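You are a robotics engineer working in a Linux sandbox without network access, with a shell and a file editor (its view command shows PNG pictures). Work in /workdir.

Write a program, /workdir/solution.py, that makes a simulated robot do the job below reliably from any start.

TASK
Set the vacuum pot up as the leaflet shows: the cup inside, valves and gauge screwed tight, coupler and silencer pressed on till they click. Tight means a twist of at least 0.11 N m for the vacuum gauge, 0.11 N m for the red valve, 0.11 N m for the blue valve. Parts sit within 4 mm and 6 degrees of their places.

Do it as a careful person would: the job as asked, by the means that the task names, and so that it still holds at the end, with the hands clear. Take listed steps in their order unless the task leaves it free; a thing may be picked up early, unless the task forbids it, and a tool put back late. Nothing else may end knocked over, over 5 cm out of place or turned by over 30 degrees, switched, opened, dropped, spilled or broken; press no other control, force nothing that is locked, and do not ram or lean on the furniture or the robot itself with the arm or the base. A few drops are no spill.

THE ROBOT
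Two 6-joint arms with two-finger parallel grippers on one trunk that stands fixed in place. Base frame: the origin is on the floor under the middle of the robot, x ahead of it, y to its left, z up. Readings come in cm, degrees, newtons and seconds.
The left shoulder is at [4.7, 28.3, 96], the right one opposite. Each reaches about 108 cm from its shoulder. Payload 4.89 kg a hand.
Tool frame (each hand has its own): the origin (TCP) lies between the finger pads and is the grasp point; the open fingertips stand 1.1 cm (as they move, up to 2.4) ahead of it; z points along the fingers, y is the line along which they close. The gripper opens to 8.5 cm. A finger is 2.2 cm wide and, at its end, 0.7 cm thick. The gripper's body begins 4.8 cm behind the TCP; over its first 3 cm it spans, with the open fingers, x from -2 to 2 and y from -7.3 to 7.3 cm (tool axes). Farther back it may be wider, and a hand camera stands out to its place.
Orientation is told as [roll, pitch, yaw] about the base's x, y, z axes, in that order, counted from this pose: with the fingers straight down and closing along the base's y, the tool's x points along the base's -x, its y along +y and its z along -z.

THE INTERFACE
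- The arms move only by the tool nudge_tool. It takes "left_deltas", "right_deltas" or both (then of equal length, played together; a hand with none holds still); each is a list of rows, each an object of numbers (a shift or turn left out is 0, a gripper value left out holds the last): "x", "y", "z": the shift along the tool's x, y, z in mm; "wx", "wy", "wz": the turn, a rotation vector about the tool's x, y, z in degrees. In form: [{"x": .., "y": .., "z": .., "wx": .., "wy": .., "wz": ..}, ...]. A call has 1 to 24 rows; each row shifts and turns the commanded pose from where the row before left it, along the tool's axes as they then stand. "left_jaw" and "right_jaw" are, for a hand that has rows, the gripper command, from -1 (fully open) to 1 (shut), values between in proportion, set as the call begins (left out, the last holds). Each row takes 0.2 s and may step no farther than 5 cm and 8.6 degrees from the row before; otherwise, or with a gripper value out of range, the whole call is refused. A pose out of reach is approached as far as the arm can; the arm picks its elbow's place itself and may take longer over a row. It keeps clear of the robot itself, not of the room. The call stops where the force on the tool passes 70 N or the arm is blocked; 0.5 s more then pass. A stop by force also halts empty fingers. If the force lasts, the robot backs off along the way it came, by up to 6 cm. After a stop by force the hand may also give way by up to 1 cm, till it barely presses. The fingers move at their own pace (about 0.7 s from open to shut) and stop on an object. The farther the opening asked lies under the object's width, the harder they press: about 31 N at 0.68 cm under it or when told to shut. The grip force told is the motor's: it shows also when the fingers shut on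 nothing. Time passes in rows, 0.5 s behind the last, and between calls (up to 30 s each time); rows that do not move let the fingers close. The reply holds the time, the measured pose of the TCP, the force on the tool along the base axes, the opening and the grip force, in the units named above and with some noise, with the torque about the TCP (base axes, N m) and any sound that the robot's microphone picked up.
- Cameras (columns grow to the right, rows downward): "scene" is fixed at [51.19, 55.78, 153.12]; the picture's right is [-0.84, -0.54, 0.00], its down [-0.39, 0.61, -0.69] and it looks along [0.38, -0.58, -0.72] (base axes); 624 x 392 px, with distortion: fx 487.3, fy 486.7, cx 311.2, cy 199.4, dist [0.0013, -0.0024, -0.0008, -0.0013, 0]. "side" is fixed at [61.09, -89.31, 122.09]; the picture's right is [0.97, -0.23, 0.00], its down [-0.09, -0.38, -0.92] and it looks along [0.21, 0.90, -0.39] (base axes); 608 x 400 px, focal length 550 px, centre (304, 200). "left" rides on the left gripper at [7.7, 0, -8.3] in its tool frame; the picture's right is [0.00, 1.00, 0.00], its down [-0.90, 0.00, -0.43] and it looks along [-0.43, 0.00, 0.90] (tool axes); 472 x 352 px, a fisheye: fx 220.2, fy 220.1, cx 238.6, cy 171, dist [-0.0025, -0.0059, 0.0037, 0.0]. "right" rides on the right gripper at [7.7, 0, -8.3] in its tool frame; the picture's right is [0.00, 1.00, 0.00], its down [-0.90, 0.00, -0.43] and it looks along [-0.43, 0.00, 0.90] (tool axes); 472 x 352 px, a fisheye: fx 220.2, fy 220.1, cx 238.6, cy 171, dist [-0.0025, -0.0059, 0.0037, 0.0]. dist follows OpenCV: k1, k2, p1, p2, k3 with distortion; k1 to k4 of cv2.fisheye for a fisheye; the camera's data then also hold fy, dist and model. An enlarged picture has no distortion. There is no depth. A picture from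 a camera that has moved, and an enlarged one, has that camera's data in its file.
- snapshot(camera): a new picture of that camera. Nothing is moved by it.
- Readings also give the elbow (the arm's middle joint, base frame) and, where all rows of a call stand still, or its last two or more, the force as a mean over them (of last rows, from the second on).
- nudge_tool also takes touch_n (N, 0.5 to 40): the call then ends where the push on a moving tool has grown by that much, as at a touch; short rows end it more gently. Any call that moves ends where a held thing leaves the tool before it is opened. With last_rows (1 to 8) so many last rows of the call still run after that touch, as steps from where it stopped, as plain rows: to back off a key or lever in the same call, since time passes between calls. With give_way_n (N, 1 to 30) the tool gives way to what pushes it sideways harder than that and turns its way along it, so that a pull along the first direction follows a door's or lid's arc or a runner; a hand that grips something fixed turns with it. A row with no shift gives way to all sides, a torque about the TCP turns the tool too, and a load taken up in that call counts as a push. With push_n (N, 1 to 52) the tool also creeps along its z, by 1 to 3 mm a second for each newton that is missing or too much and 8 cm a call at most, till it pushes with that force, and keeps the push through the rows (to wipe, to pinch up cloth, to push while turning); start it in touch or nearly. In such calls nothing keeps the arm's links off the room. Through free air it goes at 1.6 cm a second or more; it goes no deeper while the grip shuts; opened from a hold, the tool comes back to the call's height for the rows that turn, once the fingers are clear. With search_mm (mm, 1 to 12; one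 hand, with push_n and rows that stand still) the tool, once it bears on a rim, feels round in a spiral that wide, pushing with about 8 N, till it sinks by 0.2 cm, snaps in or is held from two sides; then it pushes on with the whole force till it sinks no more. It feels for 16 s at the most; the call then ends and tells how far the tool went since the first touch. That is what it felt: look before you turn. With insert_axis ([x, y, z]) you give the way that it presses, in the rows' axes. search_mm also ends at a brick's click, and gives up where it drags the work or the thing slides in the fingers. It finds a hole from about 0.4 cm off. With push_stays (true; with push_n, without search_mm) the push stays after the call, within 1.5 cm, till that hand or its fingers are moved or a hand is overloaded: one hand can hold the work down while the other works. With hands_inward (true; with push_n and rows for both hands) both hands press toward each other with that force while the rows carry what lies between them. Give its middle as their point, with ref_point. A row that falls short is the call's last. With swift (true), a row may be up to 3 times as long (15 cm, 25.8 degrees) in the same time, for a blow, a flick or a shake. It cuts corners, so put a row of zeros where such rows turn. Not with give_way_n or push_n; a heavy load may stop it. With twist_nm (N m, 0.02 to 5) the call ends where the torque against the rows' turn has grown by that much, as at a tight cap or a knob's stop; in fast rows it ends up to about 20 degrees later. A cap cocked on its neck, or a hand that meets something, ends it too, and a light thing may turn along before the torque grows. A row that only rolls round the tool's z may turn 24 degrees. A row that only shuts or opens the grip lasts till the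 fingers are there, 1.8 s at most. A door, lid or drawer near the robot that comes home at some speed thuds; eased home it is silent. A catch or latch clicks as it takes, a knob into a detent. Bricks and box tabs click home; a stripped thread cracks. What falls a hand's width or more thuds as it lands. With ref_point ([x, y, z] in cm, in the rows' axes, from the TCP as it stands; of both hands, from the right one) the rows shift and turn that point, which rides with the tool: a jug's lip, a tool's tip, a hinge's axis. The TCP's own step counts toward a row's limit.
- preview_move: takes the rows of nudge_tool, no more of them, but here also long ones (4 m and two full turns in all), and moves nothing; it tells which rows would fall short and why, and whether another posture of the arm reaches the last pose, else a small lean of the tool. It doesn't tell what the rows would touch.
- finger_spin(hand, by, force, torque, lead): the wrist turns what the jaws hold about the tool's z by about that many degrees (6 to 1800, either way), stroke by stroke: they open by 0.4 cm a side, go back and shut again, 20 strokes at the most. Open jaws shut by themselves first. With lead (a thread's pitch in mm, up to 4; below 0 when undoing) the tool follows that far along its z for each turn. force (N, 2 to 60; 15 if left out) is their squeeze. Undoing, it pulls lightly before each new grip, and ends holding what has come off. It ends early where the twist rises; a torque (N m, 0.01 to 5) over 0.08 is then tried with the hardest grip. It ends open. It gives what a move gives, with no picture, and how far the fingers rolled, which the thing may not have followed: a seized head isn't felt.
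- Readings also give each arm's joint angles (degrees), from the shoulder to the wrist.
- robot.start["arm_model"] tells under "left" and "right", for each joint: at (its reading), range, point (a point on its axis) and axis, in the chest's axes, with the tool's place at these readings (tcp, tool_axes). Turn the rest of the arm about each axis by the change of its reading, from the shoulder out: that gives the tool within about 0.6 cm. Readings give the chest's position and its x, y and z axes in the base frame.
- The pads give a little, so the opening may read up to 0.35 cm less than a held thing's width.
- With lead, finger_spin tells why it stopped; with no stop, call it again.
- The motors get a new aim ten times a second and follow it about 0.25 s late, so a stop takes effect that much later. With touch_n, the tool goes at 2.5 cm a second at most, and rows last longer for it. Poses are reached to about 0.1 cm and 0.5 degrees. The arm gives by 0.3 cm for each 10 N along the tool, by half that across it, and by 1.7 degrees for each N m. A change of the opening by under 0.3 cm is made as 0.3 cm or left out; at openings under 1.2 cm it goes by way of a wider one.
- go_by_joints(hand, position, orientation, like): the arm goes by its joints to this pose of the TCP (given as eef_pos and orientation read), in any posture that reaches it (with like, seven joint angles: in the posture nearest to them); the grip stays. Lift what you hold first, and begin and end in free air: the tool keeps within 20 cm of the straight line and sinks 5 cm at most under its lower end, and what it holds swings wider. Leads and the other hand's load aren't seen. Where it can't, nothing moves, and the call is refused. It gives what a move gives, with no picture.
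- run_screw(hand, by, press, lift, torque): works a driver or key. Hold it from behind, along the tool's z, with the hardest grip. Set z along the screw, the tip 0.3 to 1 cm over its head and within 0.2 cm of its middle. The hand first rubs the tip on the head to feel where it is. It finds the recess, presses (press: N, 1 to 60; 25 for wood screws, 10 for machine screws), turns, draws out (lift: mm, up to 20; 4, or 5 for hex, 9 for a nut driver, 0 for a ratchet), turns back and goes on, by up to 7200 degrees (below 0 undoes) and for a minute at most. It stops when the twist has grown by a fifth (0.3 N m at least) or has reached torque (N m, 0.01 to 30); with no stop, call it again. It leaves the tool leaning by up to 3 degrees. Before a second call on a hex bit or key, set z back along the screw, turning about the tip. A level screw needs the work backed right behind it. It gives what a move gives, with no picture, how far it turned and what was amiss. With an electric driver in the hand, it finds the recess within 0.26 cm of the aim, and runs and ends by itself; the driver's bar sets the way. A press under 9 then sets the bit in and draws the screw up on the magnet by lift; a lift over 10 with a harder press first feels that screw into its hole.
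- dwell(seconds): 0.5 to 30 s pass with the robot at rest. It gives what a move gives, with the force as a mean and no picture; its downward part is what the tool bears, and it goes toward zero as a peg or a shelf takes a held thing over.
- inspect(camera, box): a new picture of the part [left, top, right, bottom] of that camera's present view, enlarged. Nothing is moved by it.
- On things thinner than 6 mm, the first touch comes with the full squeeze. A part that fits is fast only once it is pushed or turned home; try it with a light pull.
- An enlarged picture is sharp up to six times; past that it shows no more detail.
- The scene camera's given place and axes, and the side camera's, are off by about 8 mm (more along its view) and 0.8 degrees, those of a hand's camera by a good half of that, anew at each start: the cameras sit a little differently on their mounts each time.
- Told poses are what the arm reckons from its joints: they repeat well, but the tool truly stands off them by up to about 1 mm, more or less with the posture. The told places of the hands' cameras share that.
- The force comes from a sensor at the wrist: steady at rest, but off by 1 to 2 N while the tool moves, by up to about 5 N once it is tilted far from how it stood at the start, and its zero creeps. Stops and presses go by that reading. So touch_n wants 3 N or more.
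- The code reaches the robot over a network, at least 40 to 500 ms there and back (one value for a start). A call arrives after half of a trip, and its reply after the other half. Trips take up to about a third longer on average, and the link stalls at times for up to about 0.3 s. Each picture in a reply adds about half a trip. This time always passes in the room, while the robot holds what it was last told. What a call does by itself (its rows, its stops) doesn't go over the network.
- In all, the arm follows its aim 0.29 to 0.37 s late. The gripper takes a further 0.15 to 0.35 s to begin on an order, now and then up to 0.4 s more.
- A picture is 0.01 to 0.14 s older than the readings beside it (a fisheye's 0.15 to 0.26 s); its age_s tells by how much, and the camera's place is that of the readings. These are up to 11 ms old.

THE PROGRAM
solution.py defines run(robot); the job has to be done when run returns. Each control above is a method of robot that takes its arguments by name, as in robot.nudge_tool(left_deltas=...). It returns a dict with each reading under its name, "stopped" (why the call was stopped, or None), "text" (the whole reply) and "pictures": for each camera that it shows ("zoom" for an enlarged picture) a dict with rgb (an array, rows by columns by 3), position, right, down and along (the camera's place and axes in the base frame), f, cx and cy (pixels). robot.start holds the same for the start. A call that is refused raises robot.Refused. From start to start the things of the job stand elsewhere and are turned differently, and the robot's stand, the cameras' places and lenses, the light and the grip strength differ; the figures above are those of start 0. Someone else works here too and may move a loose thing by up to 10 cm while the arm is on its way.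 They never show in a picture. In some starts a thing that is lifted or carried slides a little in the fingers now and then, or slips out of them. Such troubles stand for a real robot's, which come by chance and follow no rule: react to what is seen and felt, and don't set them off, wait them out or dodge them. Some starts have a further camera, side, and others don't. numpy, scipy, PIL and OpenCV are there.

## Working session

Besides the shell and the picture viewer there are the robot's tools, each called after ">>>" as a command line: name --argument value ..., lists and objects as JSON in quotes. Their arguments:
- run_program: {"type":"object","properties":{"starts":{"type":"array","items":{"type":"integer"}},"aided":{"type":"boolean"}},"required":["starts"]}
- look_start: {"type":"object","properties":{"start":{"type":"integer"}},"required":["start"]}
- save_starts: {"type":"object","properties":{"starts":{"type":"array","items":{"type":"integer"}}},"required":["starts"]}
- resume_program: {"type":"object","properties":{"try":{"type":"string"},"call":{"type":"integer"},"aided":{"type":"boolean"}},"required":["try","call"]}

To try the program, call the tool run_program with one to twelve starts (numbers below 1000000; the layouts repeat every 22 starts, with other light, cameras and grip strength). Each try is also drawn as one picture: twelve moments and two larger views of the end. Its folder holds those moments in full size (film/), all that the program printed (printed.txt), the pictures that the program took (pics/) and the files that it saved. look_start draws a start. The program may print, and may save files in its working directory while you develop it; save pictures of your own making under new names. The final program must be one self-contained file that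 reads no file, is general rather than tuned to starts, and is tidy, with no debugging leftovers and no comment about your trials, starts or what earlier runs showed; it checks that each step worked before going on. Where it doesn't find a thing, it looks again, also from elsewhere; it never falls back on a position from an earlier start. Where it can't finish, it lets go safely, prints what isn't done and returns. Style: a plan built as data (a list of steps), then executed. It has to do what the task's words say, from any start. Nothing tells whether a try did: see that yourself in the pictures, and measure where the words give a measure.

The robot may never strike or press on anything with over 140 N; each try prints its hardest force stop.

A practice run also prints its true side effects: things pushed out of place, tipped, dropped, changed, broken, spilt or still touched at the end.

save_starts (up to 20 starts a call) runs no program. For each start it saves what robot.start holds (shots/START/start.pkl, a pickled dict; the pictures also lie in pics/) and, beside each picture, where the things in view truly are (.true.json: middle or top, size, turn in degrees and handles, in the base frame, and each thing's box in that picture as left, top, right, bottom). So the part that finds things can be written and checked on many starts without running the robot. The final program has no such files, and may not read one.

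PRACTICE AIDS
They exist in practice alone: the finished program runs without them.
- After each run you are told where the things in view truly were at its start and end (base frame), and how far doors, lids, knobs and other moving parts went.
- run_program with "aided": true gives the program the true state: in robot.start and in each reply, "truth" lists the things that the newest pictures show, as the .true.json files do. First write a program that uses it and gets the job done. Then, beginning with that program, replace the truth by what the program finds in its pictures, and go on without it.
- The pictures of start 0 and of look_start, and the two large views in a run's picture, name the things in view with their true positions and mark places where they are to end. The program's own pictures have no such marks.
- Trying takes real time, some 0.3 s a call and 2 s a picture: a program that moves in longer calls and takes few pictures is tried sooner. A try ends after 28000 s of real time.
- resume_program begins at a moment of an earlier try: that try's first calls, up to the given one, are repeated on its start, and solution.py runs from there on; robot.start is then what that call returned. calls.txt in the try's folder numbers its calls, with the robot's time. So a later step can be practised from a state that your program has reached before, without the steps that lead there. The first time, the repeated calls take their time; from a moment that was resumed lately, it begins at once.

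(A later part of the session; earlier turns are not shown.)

View /workdir/runs/002_start0/sleaf.png

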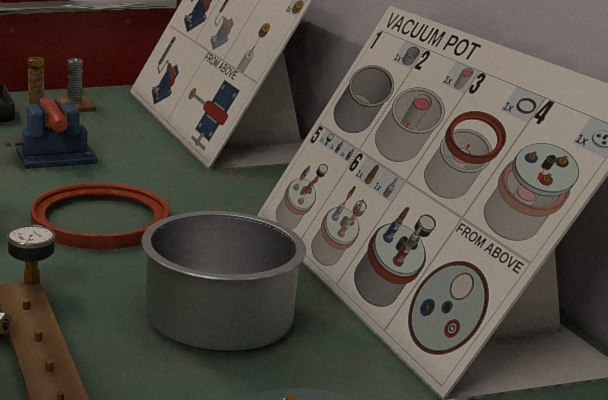

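View /workdir/runs/002_start0/leaf.png

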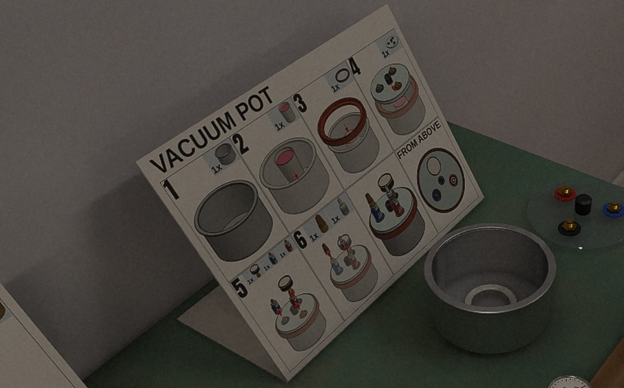

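View /workdir/runs/002_start0/slid.png

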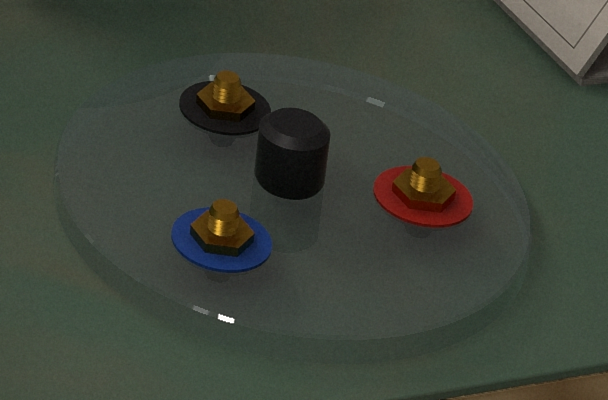

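View /workdir/runs/002_start0/sparts.png

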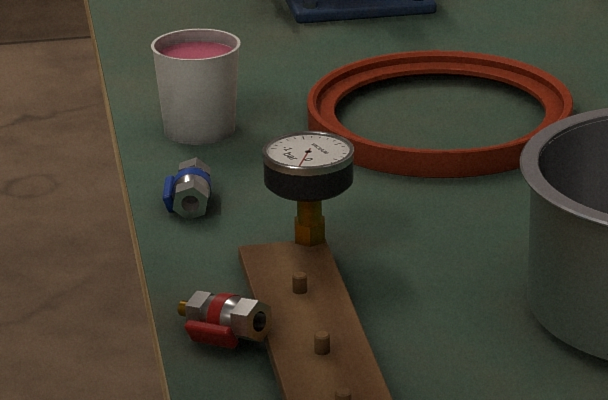

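View /workdir/runs/002_start0/sparts2.png

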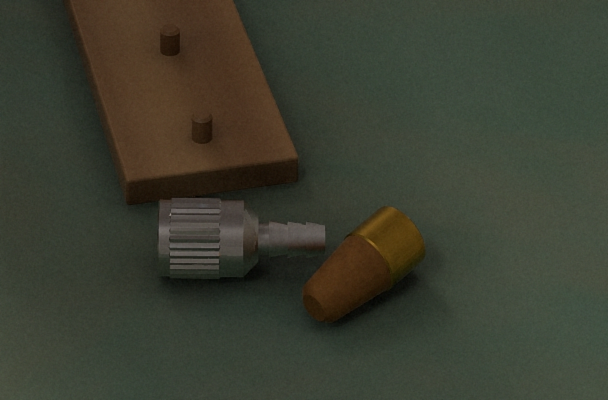

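View /workdir/runs/002_start0/film.png

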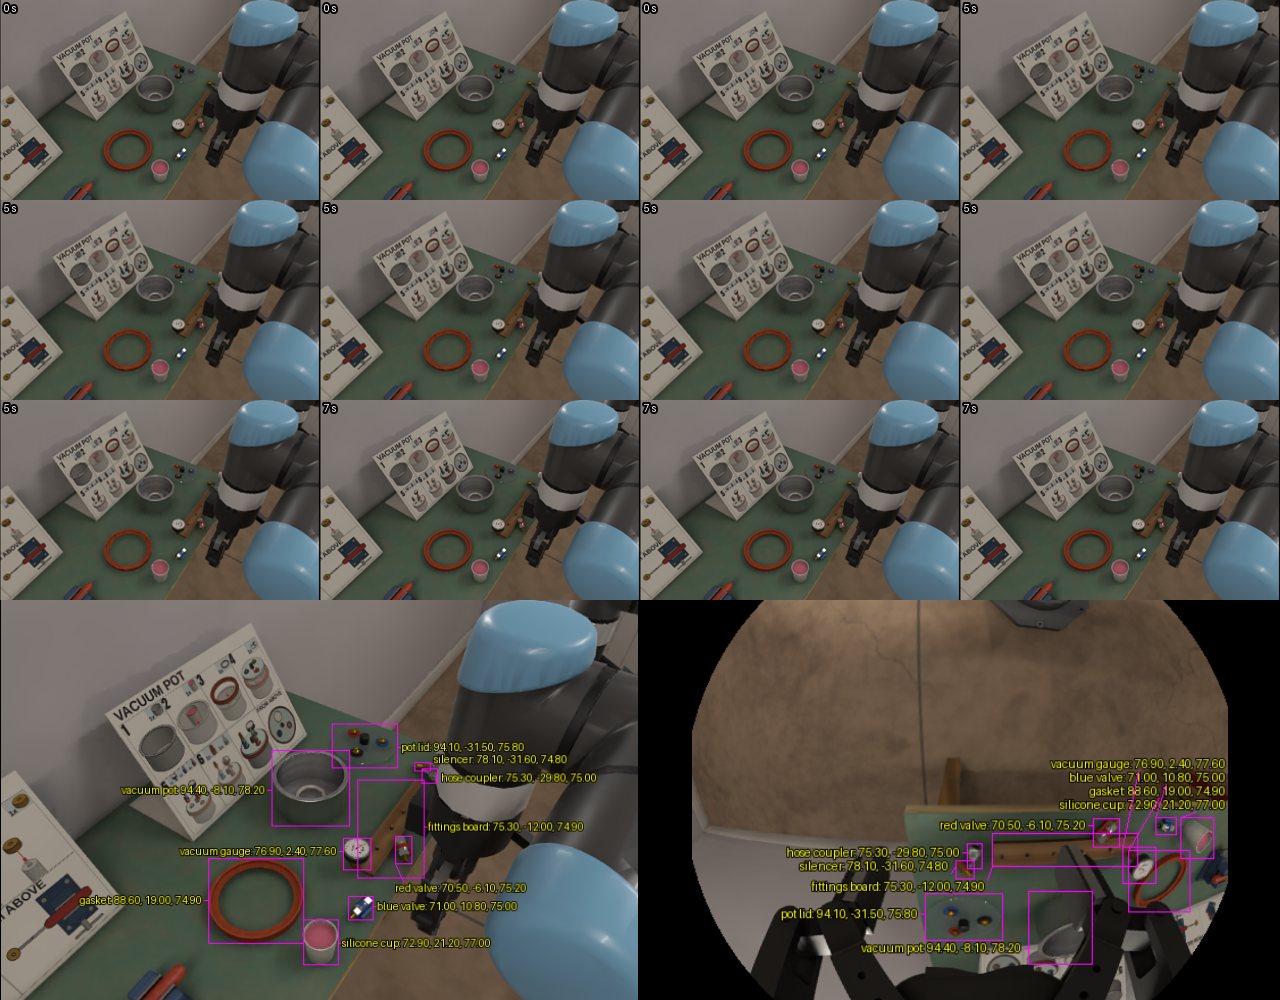

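```bash
cd /workdir; python3 - <<'E'
from PIL import Image
fs=['sleaf1','sleaf2','sleaf3','sleaf4']
im=Image.new('RGB',(1216,800))
for i,f in enumerate(fs): im.paste(Image.open(f'runs/002_start0/{f}.png'),((i%2)*608,(i//2)*400))
im.point(lambda v:min(255,int(v*1.6))).save('/tmp/a.png')
fs=['leaf1','leaf2','leaf3','leaf4']
im=Image.new('RGB',(1248,776))
for i,f in enumerate(fs): im.paste(Image.open(f'runs/002_start0/{f}.png'),((i%2)*624,(i//2)*388))
im.point(lambda v:min(255,int(v*1.8))).save('/tmp/b.png')
import pickle
for s in range(20):
    d=pickle.load(open(f'shots/{s}/start.pkl','rb'))
    print(s, list(d['pictures']), d['left_eef_pos'], d['right_eef_pos'], d['chest position'], d['pictures']['scene']['position'], d['pictures']['scene']['rgb'].shape,d['pictures']['left']['rgb'].shape)
import json,glob
for s in range(20):
    th={}
    for f in glob.glob(f'shots/{s}/pics/*.true.json'):
        for t in json.load(open(f))['things']: th[t['name']]=t
    print('---',s)
    for n in sorted(th):
        t=th[n]; print('  ',n,t['centre'],t['size'],t['yaw'],t['tilt'],t['foot_top_z'], {k:v for k,v in t.items() if k not in('name','centre','size','yaw','tilt','foot_top_z','box')} or '')
E
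```

```text
0 ['scene', 'right', 'left', 'side'] [55.5, 23.75, 109.98] [55.93, -30.93, 99.73] [-0.0, -0.0, 96.01] [ 51.19  55.78 153.12] (392, 624, 3) (352, 472, 3)
1 ['scene', 'right', 'left', 'side'] [51.64, 30.96, 108.14] [54.08, -14.69, 103.17] [-0.0, -0.02, 96.02] [ 66.53  70.45 143.44] (392, 624, 3) (352, 472, 3)
2 ['scene', 'right', 'left', 'side'] [66.13, 26.3, 102.41] [67.17, -42.06, 109.22] [-0.0, -0.01, 96.0] [107.44 -60.73 156.04] (392, 624, 3) (352, 472, 3)
3 ['scene', 'right', 'left', 'side'] [56.21, 22.69, 107.06] [58.33, -20.47, 104.37] [-0.02, -0.01, 95.99] [ 40.75 102.42 160.79] (392, 624, 3) (352, 472, 3)
4 ['scene', 'right', 'left', 'side'] [62.98, 18.35, 103.37] [61.73, -29.75, 107.49] [0.0, -0.0, 96.01] [107.43 -63.6  150.8 ] (392, 624, 3) (352, 472, 3)
5 ['scene', 'right', 'left', 'side'] [51.85, 21.31, 103.63] [63.06, -28.03, 109.26] [0.0, -0.0, 96.01] [ 48.06  75.75 143.29] (392, 624, 3) (352, 472, 3)
6 ['scene', 'right', 'left', 'side'] [56.87, 20.55, 109.37] [51.03, -23.16, 109.35] [0.01, 0.0, 95.99] [ -9.38 -81.52 150.13] (392, 624, 3) (352, 472, 3)
7 ['scene', 'right', 'left', 'side'] [51.23, 22.71, 109.5] [69.37, -33.0, 106.21] [0.0, -0.01, 96.0] [ 41.43  66.1  188.75] (392, 624, 3) (352, 472, 3)
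8 ['scene', 'right', 'left', 'side'] [67.94, 24.81, 105.12] [51.03, -23.2, 99.55] [0.01, 0.0, 96.0] [ 60.55 -60.31 153.9 ] (392, 624, 3) (352, 472, 3)
9 ['scene', 'right', 'left', 'side'] [68.39, 40.73, 99.83] [72.54, -29.2, 99.48] [-0.01, 0.01, 95.98] [107.3   59.61 160.12] (392, 624, 3) (352, 472, 3)
10 ['scene', 'right', 'left', 'side'] [62.41, 44.1, 109.79] [54.75, -11.89, 107.66] [0.02, -0.01, 96.01] [ 21.79 -53.89 138.41] (392, 624, 3) (352, 472, 3)
11 ['scene', 'right', 'left', 'side'] [61.1, 31.32, 110.21] [67.77, -36.69, 104.34] [0.01, 0.01, 96.01] [ 20.55 -60.43 135.5 ] (392, 624, 3) (352, 472, 3)
12 ['scene', 'right', 'left', 'side'] [57.59, 28.65, 105.74] [64.95, -21.94, 103.53] [0.01, -0.01, 95.99] [ 26.02 100.67 157.61] (392, 624, 3) (352, 472, 3)
13 ['scene', 'right', 'left', 'side'] [58.04, 26.39, 102.38] [66.65, -34.2, 104.4] [0.01, -0.01, 95.99] [ 63.13  61.9  155.1 ] (392, 624, 3) (352, 472, 3)
14 ['scene', 'right', 'left', 'side'] [64.47, 21.69, 109.36] [62.54, -27.42, 103.06] [0.01, 0.02, 96.0] [ 38.06  74.87 138.99] (392, 624, 3) (352, 472, 3)
15 ['scene', 'right', 'left', 'side'] [58.28, 26.7, 100.16] [57.81, -27.0, 101.82] [0.01, -0.01, 96.0] [ 54.52 -70.02 148.82] (392, 624, 3) (352, 472, 3)
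16 ['scene', 'right', 'left', 'side'] [65.45, 28.0, 103.16] [59.6, -34.34, 101.27] [0.0, 0.02, 96.0] [ 98.66  50.02 161.97] (392, 624, 3) (352, 472, 3)
17 ['scene', 'right', 'left', 'side'] [59.87, 42.73, 100.73] [57.8, -15.54, 108.04] [0.0, -0.01, 95.99] [ 99.97 -51.87 149.77] (392, 624, 3) (352, 472, 3)
18 ['scene', 'right', 'left', 'side'] [55.72, 21.51, 103.86] [68.53, -31.87, 103.2] [-0.02, -0.0, 96.0] [ 20.66  92.87 152.12] (392, 624, 3) (352, 472, 3)
19 ['scene', 'right', 'left', 'side'] [57.78, 26.4, 99.85] [65.72, -21.34, 101.09] [0.01, -0.01, 96.0] [112.26  66.04 149.8 ] (392, 624, 3) (352, 472, 3)
--- 0
   blue valve [71.0, 10.8, 75.0] [2.2, 2.8, 5.4] 170.0 90 [73.5, 76.5] 
   fittings board [75.3, -12.0, 74.9] [29.0, 5.0, 1.9] -90.0 0 [74.0, 75.9] 
   gasket [88.6, 19.0, 74.9] [17.5, 17.5, 1.8] -84.0 0 [74.0, 75.8] 
   hose coupler [75.3, -29.8, 75.0] [2.0, 2.0, 4.5] -14.0 90 [74.0, 76.0] 
   pot lid [94.1, -31.5, 75.8] [16.2, 16.2, 3.6] 5.0 0 [74.0, 77.6] 
   red valve [70.5, -6.1, 75.2] [2.2, 2.8, 5.4] -161.0 100 [73.3, 77.2] 
   silencer [78.1, -31.6, 74.8] [1.8, 1.7, 3.5] -57.0 98 [73.7, 75.9] 
   silicone cup [72.9, 21.2, 77.0] [5.6, 5.6, 6.0] 102.0 0 [74.0, 80.0] 
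   vacuum gauge [76.9, 2.4, 77.6] [5.0, 5.0, 5.4] -69.0 0 [74.9, 80.3] 
   vacuum pot [94.4, -8.1, 78.2] [16.2, 16.2, 8.5] 49.0 0 [74.0, 82.5] 
--- 1
   blue valve [76.4, -12.5, 75.9] [2.2, 2.8, 5.4] 83.0 90 [74.6, 77.3] 
   fittings board [75.3, -7.0, 74.9] [29.0, 5.0, 1.9] -90.0 0 [74.0, 75.9] 
   gasket [93.9, 24.2, 74.9] [17.5, 17.5, 1.8] -96.0 0 [74.0, 75.8] 
   hose coupler [70.7, -27.5, 75.0] [2.0, 2.0, 4.5] 137.0 90 [74.0, 76.0] 
   pot lid [90.3, -21.7, 75.8] [16.2, 16.2, 3.6] -84.0 0 [74.0, 77.6] 
   red valve [74.9, 22.1, 75.0] [2.2, 2.8, 5.4] -19.0 90 [73.7, 76.4] 
   silencer [69.4, -10.8, 74.8] [1.8, 1.7, 3.5] 135.0 98 [73.7, 75.9] 
   silicone cup [75.6, 16.8, 77.0] [5.6, 5.6, 6.0] -89.0 0 [74.0, 80.0] 
   vacuum gauge [70.9, 10.6, 75.9] [5.0, 5.0, 5.4] 174.0 68 [71.8, 80.0] 
   vacuum pot [90.0, -0.4, 78.2] [16.2, 16.2, 8.5] -97.0 0 [74.0, 82.5] 
--- 2
   blue valve [89.7, 4.8, 75.0] [2.2, 2.8, 5.4] 84.0 90 [73.7, 76.4] 
   clogged roller [82.5, 52.0, 80.7] [2.5, 2.4, 7.5] -90.0 0 [77.0, 84.5] 
   fittings board [70.3, -17.0, 74.9] [29.0, 5.0, 1.9] -90.0 0 [74.0, 75.9] 
   gasket [86.4, 18.9, 74.9] [17.5, 17.5, 1.8] -104.0 0 [74.0, 75.8] 
   hose coupler [74.4, -17.5, 75.2] [2.0, 2.0, 4.5] 18.0 85 [74.0, 76.4] 
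   pot lid [89.1, -33.3, 75.8] [16.2, 16.2, 3.6] -86.0 0 [74.0, 77.6] 
   red valve [68.7, 15.7, 75.0] [2.2, 2.8, 5.4] -179.0 90 [73.5, 76.5] 
   silencer [66.0, 2.0, 74.8] [1.8, 1.7, 3.5] 55.0 98 [73.7, 75.9] 
   silicone cup [78.6, 0.6, 77.0] [5.6, 5.6, 6.0] -48.0 0 [74.0, 80.0] 
   thumb nut [82.5, 52.0, 85.3] [2.4, 2.4, 1.4] -90.0 0 [84.6, 86.0] 
   vacuum gauge [74.3, -36.4, 76.7] [5.0, 5.0, 5.4] -13.0 0 [74.0, 79.4] 
   vacuum pot [86.3, -14.7, 78.2] [16.2, 16.2, 8.5] -90.0 0 [74.0, 82.5] 
--- 3
   blue valve [66.0, -33.4, 75.0] [2.2, 2.8, 5.4] 98.0 90 [73.5, 76.5] 
   fittings board [67.1, -13.7, 74.9] [29.0, 5.0, 1.9] -82.0 0 [74.0, 75.9] 
   gasket [83.4, 26.4, 74.9] [17.5, 17.5, 1.8] -5.0 0 [74.0, 75.8] 
   hose coupler [64.5, -24.6, 75.2] [2.0, 2.0, 4.5] -159.0 85 [74.0, 76.4] 
   pot lid [86.3, -29.2, 75.8] [16.2, 16.2, 3.6] 75.0 0 [74.0, 77.6] 
   red valve [69.9, -22.9, 76.0] [2.2, 2.8, 5.4] 128.0 90 [74.8, 77.1] 
   silencer [71.2, -17.7, 75.3] [1.8, 1.7, 3.5] 97.0 121 [73.7, 77.0] 
   silicone cup [66.8, 6.7, 77.0] [5.6, 5.6, 6.0] -137.0 0 [74.0, 80.0] 
   vacuum gauge [66.1, 24.9, 76.7] [5.0, 5.0, 5.4] 26.0 0 [74.0, 79.4] 
   vacuum pot [84.4, -3.7, 78.2] [16.2, 16.2, 8.5] -87.0 0 [74.0, 82.5] 
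--- 4
   blue valve [69.8, -4.6, 75.9] [2.2, 2.8, 5.4] 72.0 90 [74.6, 77.3] 
   fittings board [68.6, -10.5, 74.9] [29.0, 5.0, 1.9] -84.0 0 [74.0, 75.9] 
   gasket [89.1, 17.3, 74.9] [17.5, 17.5, 1.8] 5.0 0 [74.0, 75.8] 
   hose coupler [79.7, -20.6, 75.0] [2.0, 2.0, 4.5] 57.0 90 [74.0, 76.0] 
   pot lid [86.2, -33.5, 75.8] [16.2, 16.2, 3.6] 87.0 0 [74.0, 77.6] 
   red valve [67.5, -33.6, 75.0] [2.2, 2.8, 5.4] -49.0 90 [73.5, 76.5] 
   silencer [85.3, -19.4, 74.8] [1.8, 1.7, 3.5] 54.0 98 [73.7, 75.9] 
   silicone cup [71.7, 18.2, 77.0] [5.6, 5.6, 6.0] -57.0 0 [74.0, 80.0] 
   vacuum gauge [74.3, 3.9, 76.7] [5.0, 5.0, 5.4] 35.0 0 [74.0, 79.4] 
   vacuum pot [88.6, -4.8, 78.2] [16.2, 16.2, 8.5] -87.0 0 [74.0, 82.5] 
--- 5
   blue valve [84.1, 13.9, 75.0] [2.2, 2.8, 5.4] 19.0 90 [73.7, 76.4] 
   fittings board [75.3, -2.0, 74.9] [29.0, 5.0, 1.9] -90.0 0 [74.0, 75.9] 
   gasket [95.1, 31.0, 74.9] [17.5, 17.5, 1.8] -85.0 0 [74.0, 75.8] 
   hose coupler [79.6, -9.8, 75.0] [2.0, 2.0, 4.5] 26.0 90 [73.8, 76.1] 
   pot lid [93.6, -18.7, 75.8] [16.2, 16.2, 3.6] 44.0 0 [74.0, 77.6] 
   red valve [71.8, 3.2, 75.6] [2.2, 2.8, 5.4] 180.0 76 [73.7, 77.5] 
   silencer [75.6, -22.6, 74.8] [1.8, 1.7, 3.5] -96.0 98 [73.7, 75.9] 
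   silicone cup [72.3, 25.3, 77.0] [5.6, 5.6, 6.0] -134.0 0 [74.0, 80.0] 
   vacuum gauge [73.2, 11.0, 77.6] [5.0, 5.0, 5.4] -128.0 0 [74.9, 80.3] 
   vacuum pot [97.0, 3.5, 78.2] [16.2, 16.2, 8.5] -83.0 0 [74.0, 82.5] 
--- 6
   blue valve [67.9, 19.5, 75.0] [2.2, 2.8, 5.4] 75.0 90 [73.7, 76.4] 
   fittings board [66.4, -14.9, 74.9] [29.0, 5.0, 1.9] -92.0 0 [74.0, 75.9] 
   gasket [82.8, 13.1, 74.9] [17.5, 17.5, 1.8] 92.0 0 [74.0, 75.8] 
   hose coupler [59.2, -8.0, 75.0] [2.0, 2.0, 4.5] 148.0 90 [74.0, 76.0] 
   pot lid [83.0, -29.7, 75.8] [16.2, 16.2, 3.6] -173.0 0 [74.0, 77.6] 
   red valve [64.2, 12.3, 75.0] [2.2, 2.8, 5.4] -96.0 90 [73.5, 76.5] 
   silencer [59.8, -2.1, 74.8] [1.8, 1.7, 3.5] 146.0 98 [73.7, 75.9] 
   silicone cup [64.7, 5.3, 77.0] [5.6, 5.6, 6.0] -175.0 0 [74.0, 80.0] 
   vacuum gauge [67.8, -10.2, 77.6] [5.0, 5.0, 5.4] 81.0 0 [74.9, 80.3] 
   vacuum pot [83.4, -7.4, 78.2] [16.2, 16.2, 8.5] -87.0 0 [74.0, 82.5] 
--- 7
   blue valve [78.9, 9.6, 75.0] [2.2, 2.8, 5.4] 90.0 90 [73.7, 76.4] 
   fittings board [75.3, -7.0, 74.9] [29.0, 5.0, 1.9] -90.0 0 [74.0, 75.9] 
   gasket [90.6, 22.7, 74.9] [17.5, 17.5, 1.8] 96.0 0 [74.0, 75.8] 
   hose coupler [70.0, -20.2, 75.0] [2.0, 2.0, 4.5] 63.0 90 [74.0, 76.0] 
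   pot lid [90.2, -22.3, 75.8] [16.2, 16.2, 3.6] 176.0 0 [74.0, 77.6] 
   red valve [68.6, -10.6, 75.0] [2.2, 2.8, 5.4] 19.0 90 [73.5, 76.5] 
   silencer [80.7, -22.0, 74.8] [1.8, 1.7, 3.5] 174.0 98 [73.5, 76.1] 
   silicone cup [72.5, 21.0, 77.0] [5.6, 5.6, 6.0] 28.0 0 [74.0, 80.0] 
   vacuum gauge [71.6, 4.5, 76.7] [5.0, 5.0, 5.4] 176.0 0 [74.0, 79.4] 
   vacuum pot [91.7, -1.3, 78.2] [16.2, 16.2, 8.5] -86.0 0 [74.0, 82.5] 
--- 8
   blue valve [74.7, -3.2, 75.9] [2.2, 2.8, 5.4] -79.0 90 [74.4, 77.4] 
   fittings board [75.3, -2.0, 74.9] [29.0, 5.0, 1.9] -90.0 0 [74.0, 75.9] 
   gasket [94.0, 33.7, 74.9] [17.5, 17.5, 1.8] 91.0 0 [74.0, 75.8] 
   hose coupler [81.3, 10.6, 75.0] [2.0, 2.0, 4.5] -98.0 90 [74.0, 76.0] 
   pot lid [92.8, -19.7, 75.8] [16.2, 16.2, 3.6] 114.0 0 [74.0, 77.6] 
   red valve [76.5, 17.4, 75.0] [2.2, 2.8, 5.4] -45.0 90 [73.5, 76.5] 
   silencer [79.2, -20.7, 74.8] [1.8, 1.7, 3.5] 159.0 98 [73.7, 75.9] 
   silicone cup [76.6, 27.1, 77.0] [5.6, 5.6, 6.0] 159.0 0 [74.0, 80.0] 
   vacuum gauge [72.2, -23.2, 76.7] [5.0, 5.0, 5.4] 128.0 0 [74.0, 79.4] 
   vacuum pot [94.2, 3.6, 78.2] [16.2, 16.2, 8.5] -6.0 0 [74.0, 82.5] 
--- 9
   blue valve [66.4, -11.2, 75.3] [2.2, 2.8, 5.4] -142.0 107 [73.5, 77.2] 
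   clogged roller [82.5, 72.0, 80.7] [2.5, 2.4, 7.5] -90.0 0 [77.0, 84.5] 
   fittings board [70.3, 3.0, 74.9] [29.0, 5.0, 1.9] -90.0 0 [74.0, 75.9] 
   gasket [88.0, 32.7, 74.9] [17.5, 17.5, 1.8] 21.0 0 [74.0, 75.8] 
   hose coupler [65.7, 5.8, 75.0] [2.0, 2.0, 4.5] 80.0 90 [74.0, 76.0] 
   pot lid [90.0, -16.7, 75.8] [16.2, 16.2, 3.6] 126.0 0 [74.0, 77.6] 
   red valve [74.3, -15.8, 75.0] [2.2, 2.8, 5.4] 143.0 90 [73.5, 76.5] 
   silencer [67.5, -18.9, 74.8] [1.8, 1.7, 3.5] -19.0 98 [73.7, 75.9] 
   silicone cup [70.0, 28.7, 77.0] [5.6, 5.6, 6.0] 179.0 0 [74.0, 80.0] 
   thumb nut [82.5, 72.0, 85.3] [2.4, 2.4, 1.4] -90.0 0 [84.6, 86.0] 
   vacuum gauge [70.0, 13.2, 77.6] [5.0, 5.0, 5.4] -102.0 0 [74.9, 80.3] 
   vacuum pot [85.3, 5.6, 78.2] [16.2, 16.2, 8.5] -92.0 0 [74.0, 82.5] 
--- 10
   blue valve [72.7, 0.6, 75.0] [2.2, 2.8, 5.4] 161.0 90 [73.5, 76.5] 
   clogged roller [77.5, 72.0, 80.7] [2.5, 2.4, 7.5] -90.0 0 [77.0, 84.5] 
   fittings board [65.3, 3.0, 74.9] [29.0, 5.0, 1.9] -90.0 0 [74.0, 75.9] 
   gasket [80.6, 38.6, 74.9] [17.5, 17.5, 1.8] 102.0 0 [74.0, 75.8] 
   hose coupler [66.5, -20.0, 75.0] [2.0, 2.0, 4.5] -134.0 90 [74.0, 76.0] 
   pot lid [81.6, -13.7, 75.8] [16.2, 16.2, 3.6] 155.0 0 [74.0, 77.6] 
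   red valve [74.3, 20.1, 75.0] [2.2, 2.8, 5.4] -42.0 90 [73.5, 76.5] 
   silencer [63.2, -18.4, 74.8] [1.8, 1.7, 3.5] 110.0 98 [73.7, 75.9] 
   silicone cup [64.4, 36.3, 77.0] [5.6, 5.6, 6.0] -36.0 0 [74.0, 80.0] 
   thumb nut [77.5, 72.0, 85.3] [2.4, 2.4, 1.4] -90.0 0 [84.6, 86.0] 
   vacuum gauge [60.5, 17.5, 76.7] [5.0, 5.0, 5.4] 178.0 0 [74.0, 79.4] 
   vacuum pot [86.8, 7.4, 78.2] [16.2, 16.2, 8.5] -1.0 0 [74.0, 82.5] 
--- 11
   blue valve [66.8, 9.1, 75.4] [2.2, 2.8, 5.4] 114.0 90 [74.0, 76.8] 
   fittings board [65.3, -7.0, 74.9] [29.0, 5.0, 1.9] -90.0 0 [74.0, 75.9] 
   gasket [82.8, 29.4, 74.9] [17.5, 17.5, 1.8] 30.0 0 [74.0, 75.8] 
   hose coupler [70.3, -15.7, 75.0] [2.0, 2.0, 4.5] 8.0 90 [74.0, 76.0] 
   pot lid [87.7, -18.7, 75.8] [16.2, 16.2, 3.6] 91.0 0 [74.0, 77.6] 
   red valve [60.1, 5.4, 75.0] [2.2, 2.8, 5.4] 69.0 90 [73.5, 76.5] 
   silencer [75.8, -11.3, 74.8] [1.8, 1.7, 3.5] 167.0 98 [73.7, 75.9] 
   silicone cup [63.5, 16.3, 77.0] [5.6, 5.6, 6.0] -143.0 0 [74.0, 80.0] 
   thumb nut [77.5, 62.0, 85.3] [2.4, 2.4, 1.4] -90.0 0 [84.6, 86.0] 
   vacuum gauge [65.6, -27.7, 76.7] [5.0, 5.0, 5.4] -82.0 0 [74.0, 79.4] 
   vacuum pot [85.3, 0.4, 78.2] [16.2, 16.2, 8.5] -93.0 0 [74.0, 82.5] 
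--- 12
   blue valve [83.1, -9.0, 75.0] [2.2, 2.8, 5.4] -34.0 90 [73.7, 76.4] 
   fittings board [70.3, -2.0, 74.9] [29.0, 5.0, 1.9] -90.0 0 [74.0, 75.9] 
   gasket [86.4, 26.7, 74.9] [17.5, 17.5, 1.8] -93.0 0 [74.0, 75.8] 
   hose coupler [77.6, 4.2, 75.0] [2.0, 2.0, 4.5] 63.0 90 [74.0, 76.0] 
   pot lid [92.5, -22.3, 75.8] [16.2, 16.2, 3.6] 94.0 0 [74.0, 77.6] 
   red valve [66.2, -10.3, 75.0] [2.2, 2.8, 5.4] -7.0 90 [73.5, 76.5] 
   silencer [75.0, -22.3, 74.8] [1.8, 1.7, 3.5] -148.0 98 [73.7, 75.9] 
   silicone cup [71.2, 22.6, 77.0] [5.6, 5.6, 6.0] 75.0 0 [74.0, 80.0] 
   vacuum gauge [71.6, 14.2, 76.7] [5.0, 5.0, 5.4] -121.0 0 [74.0, 79.4] 
   vacuum pot [91.5, 4.9, 78.2] [16.2, 16.2, 8.5] 98.0 0 [74.0, 82.5] 
--- 13
   blue valve [84.9, 4.0, 75.3] [2.2, 2.8, 5.4] 161.0 90 [73.5, 77.0] 
   fittings board [76.2, -8.1, 74.9] [29.0, 5.0, 1.9] -90.0 0 [74.0, 75.9] 
   gasket [94.5, 27.1, 74.9] [17.5, 17.5, 1.8] -168.0 0 [74.0, 75.8] 
   hose coupler [81.3, -6.6, 75.0] [2.0, 2.0, 4.5] 176.0 90 [74.0, 76.0] 
   pot lid [92.5, -22.2, 75.8] [16.2, 16.2, 3.6] 108.0 0 [74.0, 77.6] 
   red valve [76.8, -28.3, 75.0] [2.2, 2.8, 5.4] -41.0 90 [73.5, 76.5] 
   silencer [72.5, 9.6, 74.8] [1.8, 1.7, 3.5] -43.0 98 [73.7, 75.9] 
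   silicone cup [74.9, 19.6, 77.0] [5.6, 5.6, 6.0] 103.0 0 [74.0, 80.0] 
   vacuum gauge [76.2, 0.4, 77.6] [5.0, 5.0, 5.4] -90.0 0 [74.9, 80.3] 
   vacuum pot [91.9, -2.1, 78.2] [16.2, 16.2, 8.5] -90.0 0 [74.0, 82.5] 
--- 14
   blue valve [67.1, 16.3, 75.0] [2.2, 2.8, 5.4] -43.0 90 [73.7, 76.4] 
   fittings board [72.6, -2.3, 74.9] [29.0, 5.0, 1.9] -95.0 0 [74.0, 75.9] 
   gasket [86.0, 28.5, 74.9] [17.5, 17.5, 1.8] -5.0 0 [74.0, 75.8] 
   hose coupler [77.7, 13.8, 75.0] [2.0, 2.0, 4.5] -62.0 90 [74.0, 76.0] 
   pot lid [89.7, -27.0, 75.8] [16.2, 16.2, 3.6] -143.0 0 [74.0, 77.6] 
   red valve [66.8, -17.2, 75.0] [2.2, 2.8, 5.4] -8.0 90 [73.5, 76.5] 
   silencer [73.2, -21.2, 74.8] [1.8, 1.7, 3.5] 93.0 98 [73.7, 75.9] 
   silicone cup [71.0, 25.1, 77.0] [5.6, 5.6, 6.0] -28.0 0 [74.0, 80.0] 
   vacuum gauge [74.5, -6.0, 77.6] [5.0, 5.0, 5.4] -105.0 0 [74.9, 80.3] 
   vacuum pot [90.4, -0.6, 78.2] [16.2, 16.2, 8.5] -103.0 0 [74.0, 82.5] 
--- 15
   blue valve [81.9, -29.9, 75.0] [2.2, 2.8, 5.4] -164.0 90 [73.7, 76.4] 
   fittings board [76.8, -8.4, 74.9] [29.0, 5.0, 1.9] -84.0 0 [74.0, 75.9] 
   gasket [90.5, 23.4, 74.9] [17.5, 17.5, 1.8] 79.0 0 [74.0, 75.8] 
   hose coupler [90.6, -13.1, 75.0] [2.0, 2.0, 4.5] 40.0 90 [74.0, 76.0] 
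   pot lid [96.6, -26.8, 75.8] [16.2, 16.2, 3.6] -109.0 0 [74.0, 77.6] 
   red valve [75.8, -33.3, 75.0] [2.2, 2.8, 5.4] 91.0 90 [73.5, 76.5] 
   silencer [69.0, -23.3, 74.8] [1.8, 1.7, 3.5] -99.0 98 [73.7, 75.9] 
   silicone cup [73.7, 15.7, 77.0] [5.6, 5.6, 6.0] 8.0 0 [74.0, 80.0] 
   thumb nut [87.5, 57.0, 85.3] [2.4, 2.4, 1.4] -90.0 0 [84.6, 86.0] 
   vacuum gauge [76.3, 4.4, 77.6] [5.0, 5.0, 5.4] 167.0 0 [74.9, 80.3] 
   vacuum pot [93.9, 1.3, 78.2] [16.2, 16.2, 8.5] 89.0 0 [74.0, 82.5] 
--- 16
   blue valve [62.0, 10.2, 75.0] [2.2, 2.8, 5.4] 16.0 90 [73.7, 76.4] 
   clogged roller [77.5, 57.0, 80.7] [2.5, 2.4, 7.5] -90.0 0 [77.0, 84.5] 
   fittings board [68.6, -3.7, 74.9] [29.0, 5.0, 1.9] -90.0 0 [74.0, 75.9] 
   gasket [86.3, 22.7, 74.9] [17.5, 17.5, 1.8] -100.0 0 [74.0, 75.8] 
   hose coupler [60.0, -29.0, 75.0] [2.0, 2.0, 4.5] -159.0 90 [74.0, 76.0] 
   pot lid [84.4, -28.4, 75.8] [16.2, 16.2, 3.6] -31.0 0 [74.0, 77.6] 
   red valve [67.4, -35.1, 75.0] [2.2, 2.8, 5.4] -109.0 90 [73.5, 76.5] 
   silencer [68.3, -8.7, 75.7] [1.8, 1.7, 3.5] 68.0 98 [74.6, 76.8] 
   silicone cup [66.9, 23.0, 77.0] [5.6, 5.6, 6.0] 139.0 0 [74.0, 80.0] 
   thumb nut [77.5, 57.0, 85.3] [2.4, 2.4, 1.4] -90.0 0 [84.6, 86.0] 
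   vacuum gauge [60.4, -13.2, 76.7] [5.0, 5.0, 5.4] 1.0 0 [74.0, 79.4] 
   vacuum pot [84.7, -1.9, 78.2] [16.2, 16.2, 8.5] -106.0 0 [74.0, 82.5] 
--- 17
   blue valve [67.3, -20.4, 75.0] [2.2, 2.8, 5.4] -175.0 90 [73.7, 76.4] 
   clogged roller [77.5, 72.0, 80.7] [2.5, 2.4, 7.5] -90.0 0 [77.0, 84.5] 
   fittings board [65.3, 3.0, 74.9] [29.0, 5.0, 1.9] -90.0 0 [74.0, 75.9] 
   gasket [82.0, 38.2, 74.9] [17.5, 17.5, 1.8] -59.0 0 [74.0, 75.8] 
   hose coupler [72.5, 10.4, 75.0] [2.0, 2.0, 4.5] 144.0 90 [73.8, 76.1] 
   pot lid [83.0, -13.3, 75.8] [16.2, 16.2, 3.6] -115.0 0 [74.0, 77.6] 
   red valve [60.5, -2.5, 75.0] [2.2, 2.8, 5.4] -175.0 90 [73.5, 76.5] 
   silencer [70.8, 21.9, 74.8] [1.8, 1.7, 3.5] -110.0 98 [73.7, 75.9] 
   silicone cup [62.1, 25.0, 77.0] [5.6, 5.6, 6.0] 177.0 0 [74.0, 80.0] 
   thumb nut [77.5, 72.0, 85.3] [2.4, 2.4, 1.4] -90.0 0 [84.6, 86.0] 
   vacuum gauge [64.2, 5.8, 77.6] [5.0, 5.0, 5.4] 66.0 0 [74.9, 80.3] 
   vacuum pot [83.1, 7.9, 78.2] [16.2, 16.2, 8.5] -176.0 0 [74.0, 82.5] 
--- 18
   blue valve [72.8, -30.4, 75.0] [2.2, 2.8, 5.4] -132.0 90 [73.7, 76.4] 
   fittings board [69.0, -7.8, 74.9] [29.0, 5.0, 1.9] -84.0 0 [74.0, 75.9] 
   gasket [87.1, 19.4, 74.9] [17.5, 17.5, 1.8] 179.0 0 [74.0, 75.8] 
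   hose coupler [74.7, -16.7, 75.2] [2.0, 2.0, 4.5] 6.0 110 [73.5, 76.9] 
   pot lid [87.7, -26.1, 75.8] [16.2, 16.2, 3.6] -77.0 0 [74.0, 77.6] 
   red valve [65.7, -33.5, 75.0] [2.2, 2.8, 5.4] 87.0 90 [73.5, 76.5] 
   silencer [71.4, -7.6, 75.7] [1.8, 1.7, 3.5] -174.0 98 [74.6, 76.8] 
   silicone cup [69.5, 17.7, 77.0] [5.6, 5.6, 6.0] 2.0 0 [74.0, 80.0] 
   vacuum gauge [66.6, -3.5, 77.6] [5.0, 5.0, 5.4] -179.0 0 [74.9, 80.3] 
   vacuum pot [87.9, -3.0, 78.2] [16.2, 16.2, 8.5] -83.0 0 [74.0, 82.5] 
--- 19
   blue valve [72.2, -16.8, 75.4] [2.2, 2.8, 5.4] -83.0 90 [73.7, 77.2] 
   fittings board [71.5, -1.1, 74.9] [29.0, 5.0, 1.9] -94.0 0 [74.0, 75.9] 
   gasket [89.5, 29.2, 74.9] [17.5, 17.5, 1.8] -117.0 0 [74.0, 75.8] 
   hose coupler [64.6, -2.5, 75.0] [2.0, 2.0, 4.5] 179.0 90 [74.0, 76.0] 
   pot lid [89.5, -20.3, 75.8] [16.2, 16.2, 3.6] -153.0 0 [74.0, 77.6] 
   red valve [62.7, -13.1, 75.0] [2.2, 2.8, 5.4] -143.0 90 [73.5, 76.5] 
   silencer [74.2, -26.4, 74.8] [1.8, 1.7, 3.5] 149.0 98 [73.7, 75.9] 
   silicone cup [71.1, 21.8, 77.0] [5.6, 5.6, 6.0] -18.0 0 [74.0, 80.0] 
   vacuum gauge [70.1, 8.7, 77.6] [5.0, 5.0, 5.4] 46.0 0 [74.9, 80.3] 
   vacuum pot [90.6, 3.0, 78.2] [16.2, 16.2, 8.5] 69.0 0 [74.0, 82.5] 
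```

View /tmp/a.png

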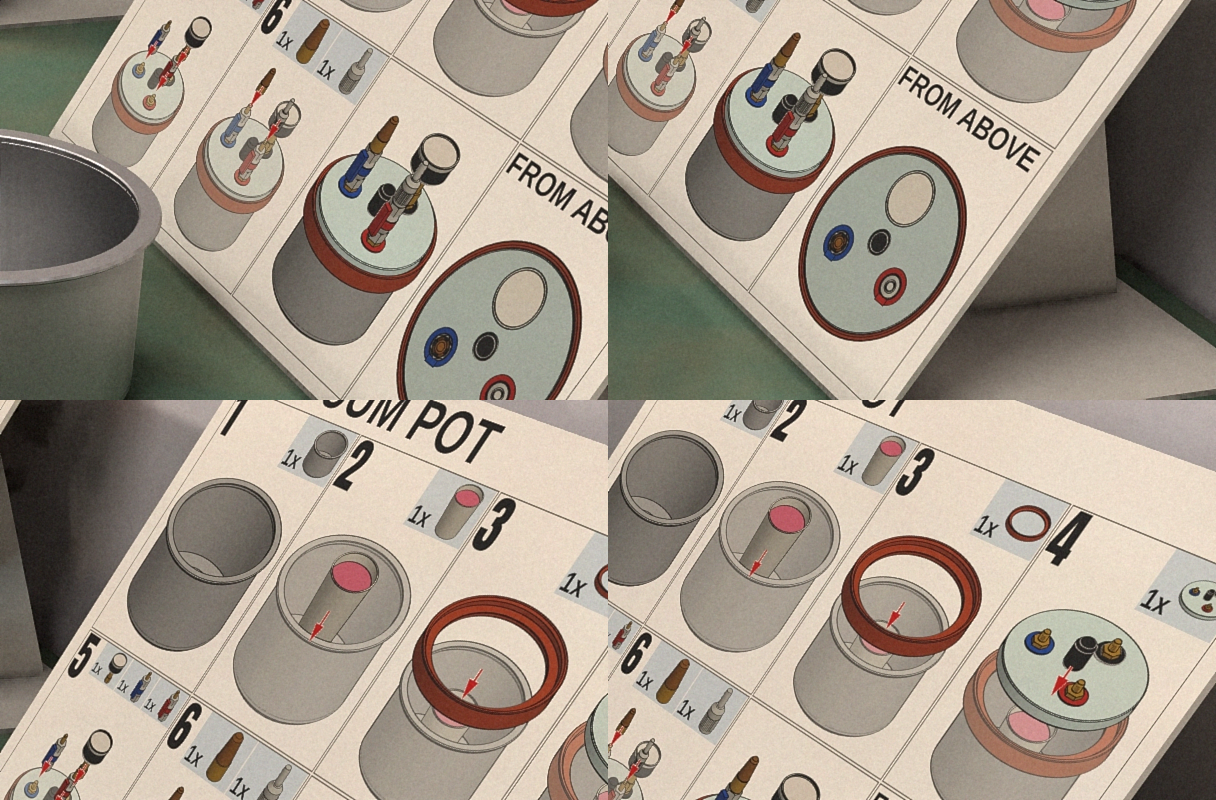

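View /tmp/b.png

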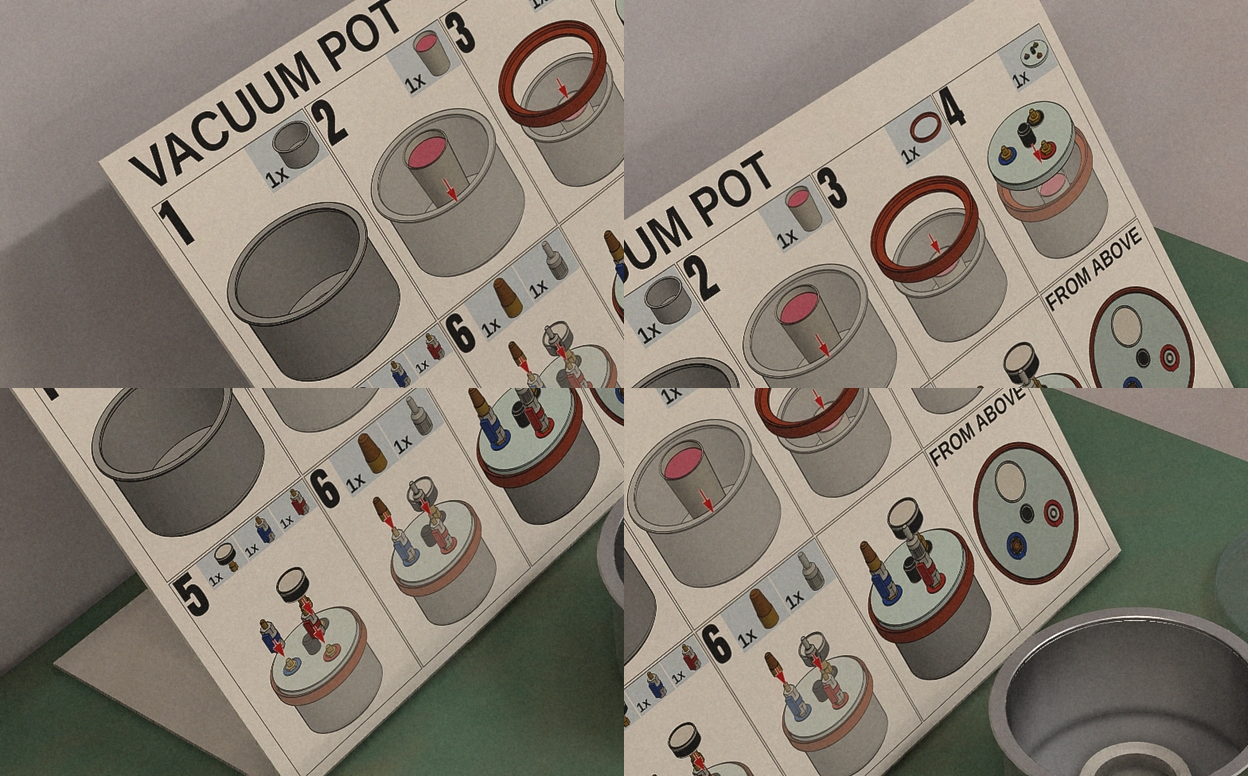

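```bash
cd /workdir; python3 - <<'E'
from PIL import Image, ImageDraw
import pickle
for cam in ['scene','side']:
  for k in range(2):
    im=Image.new('RGB',(624*3,400*4))
    for i in range(10):
        s=k*10+i
        d=pickle.load(open(f'shots/{s}/start.pkl','rb'))
        p=Image.fromarray(d['pictures'][cam]['rgb'])
        ImageDraw.Draw(p).text((5,5),str(s),fill=(255,255,0))
        im.paste(p,((i%3)*624,(i//3)*400))
    im.save(f'/tmp/{cam}{k}.png')
E
```

```text
(no output)
```

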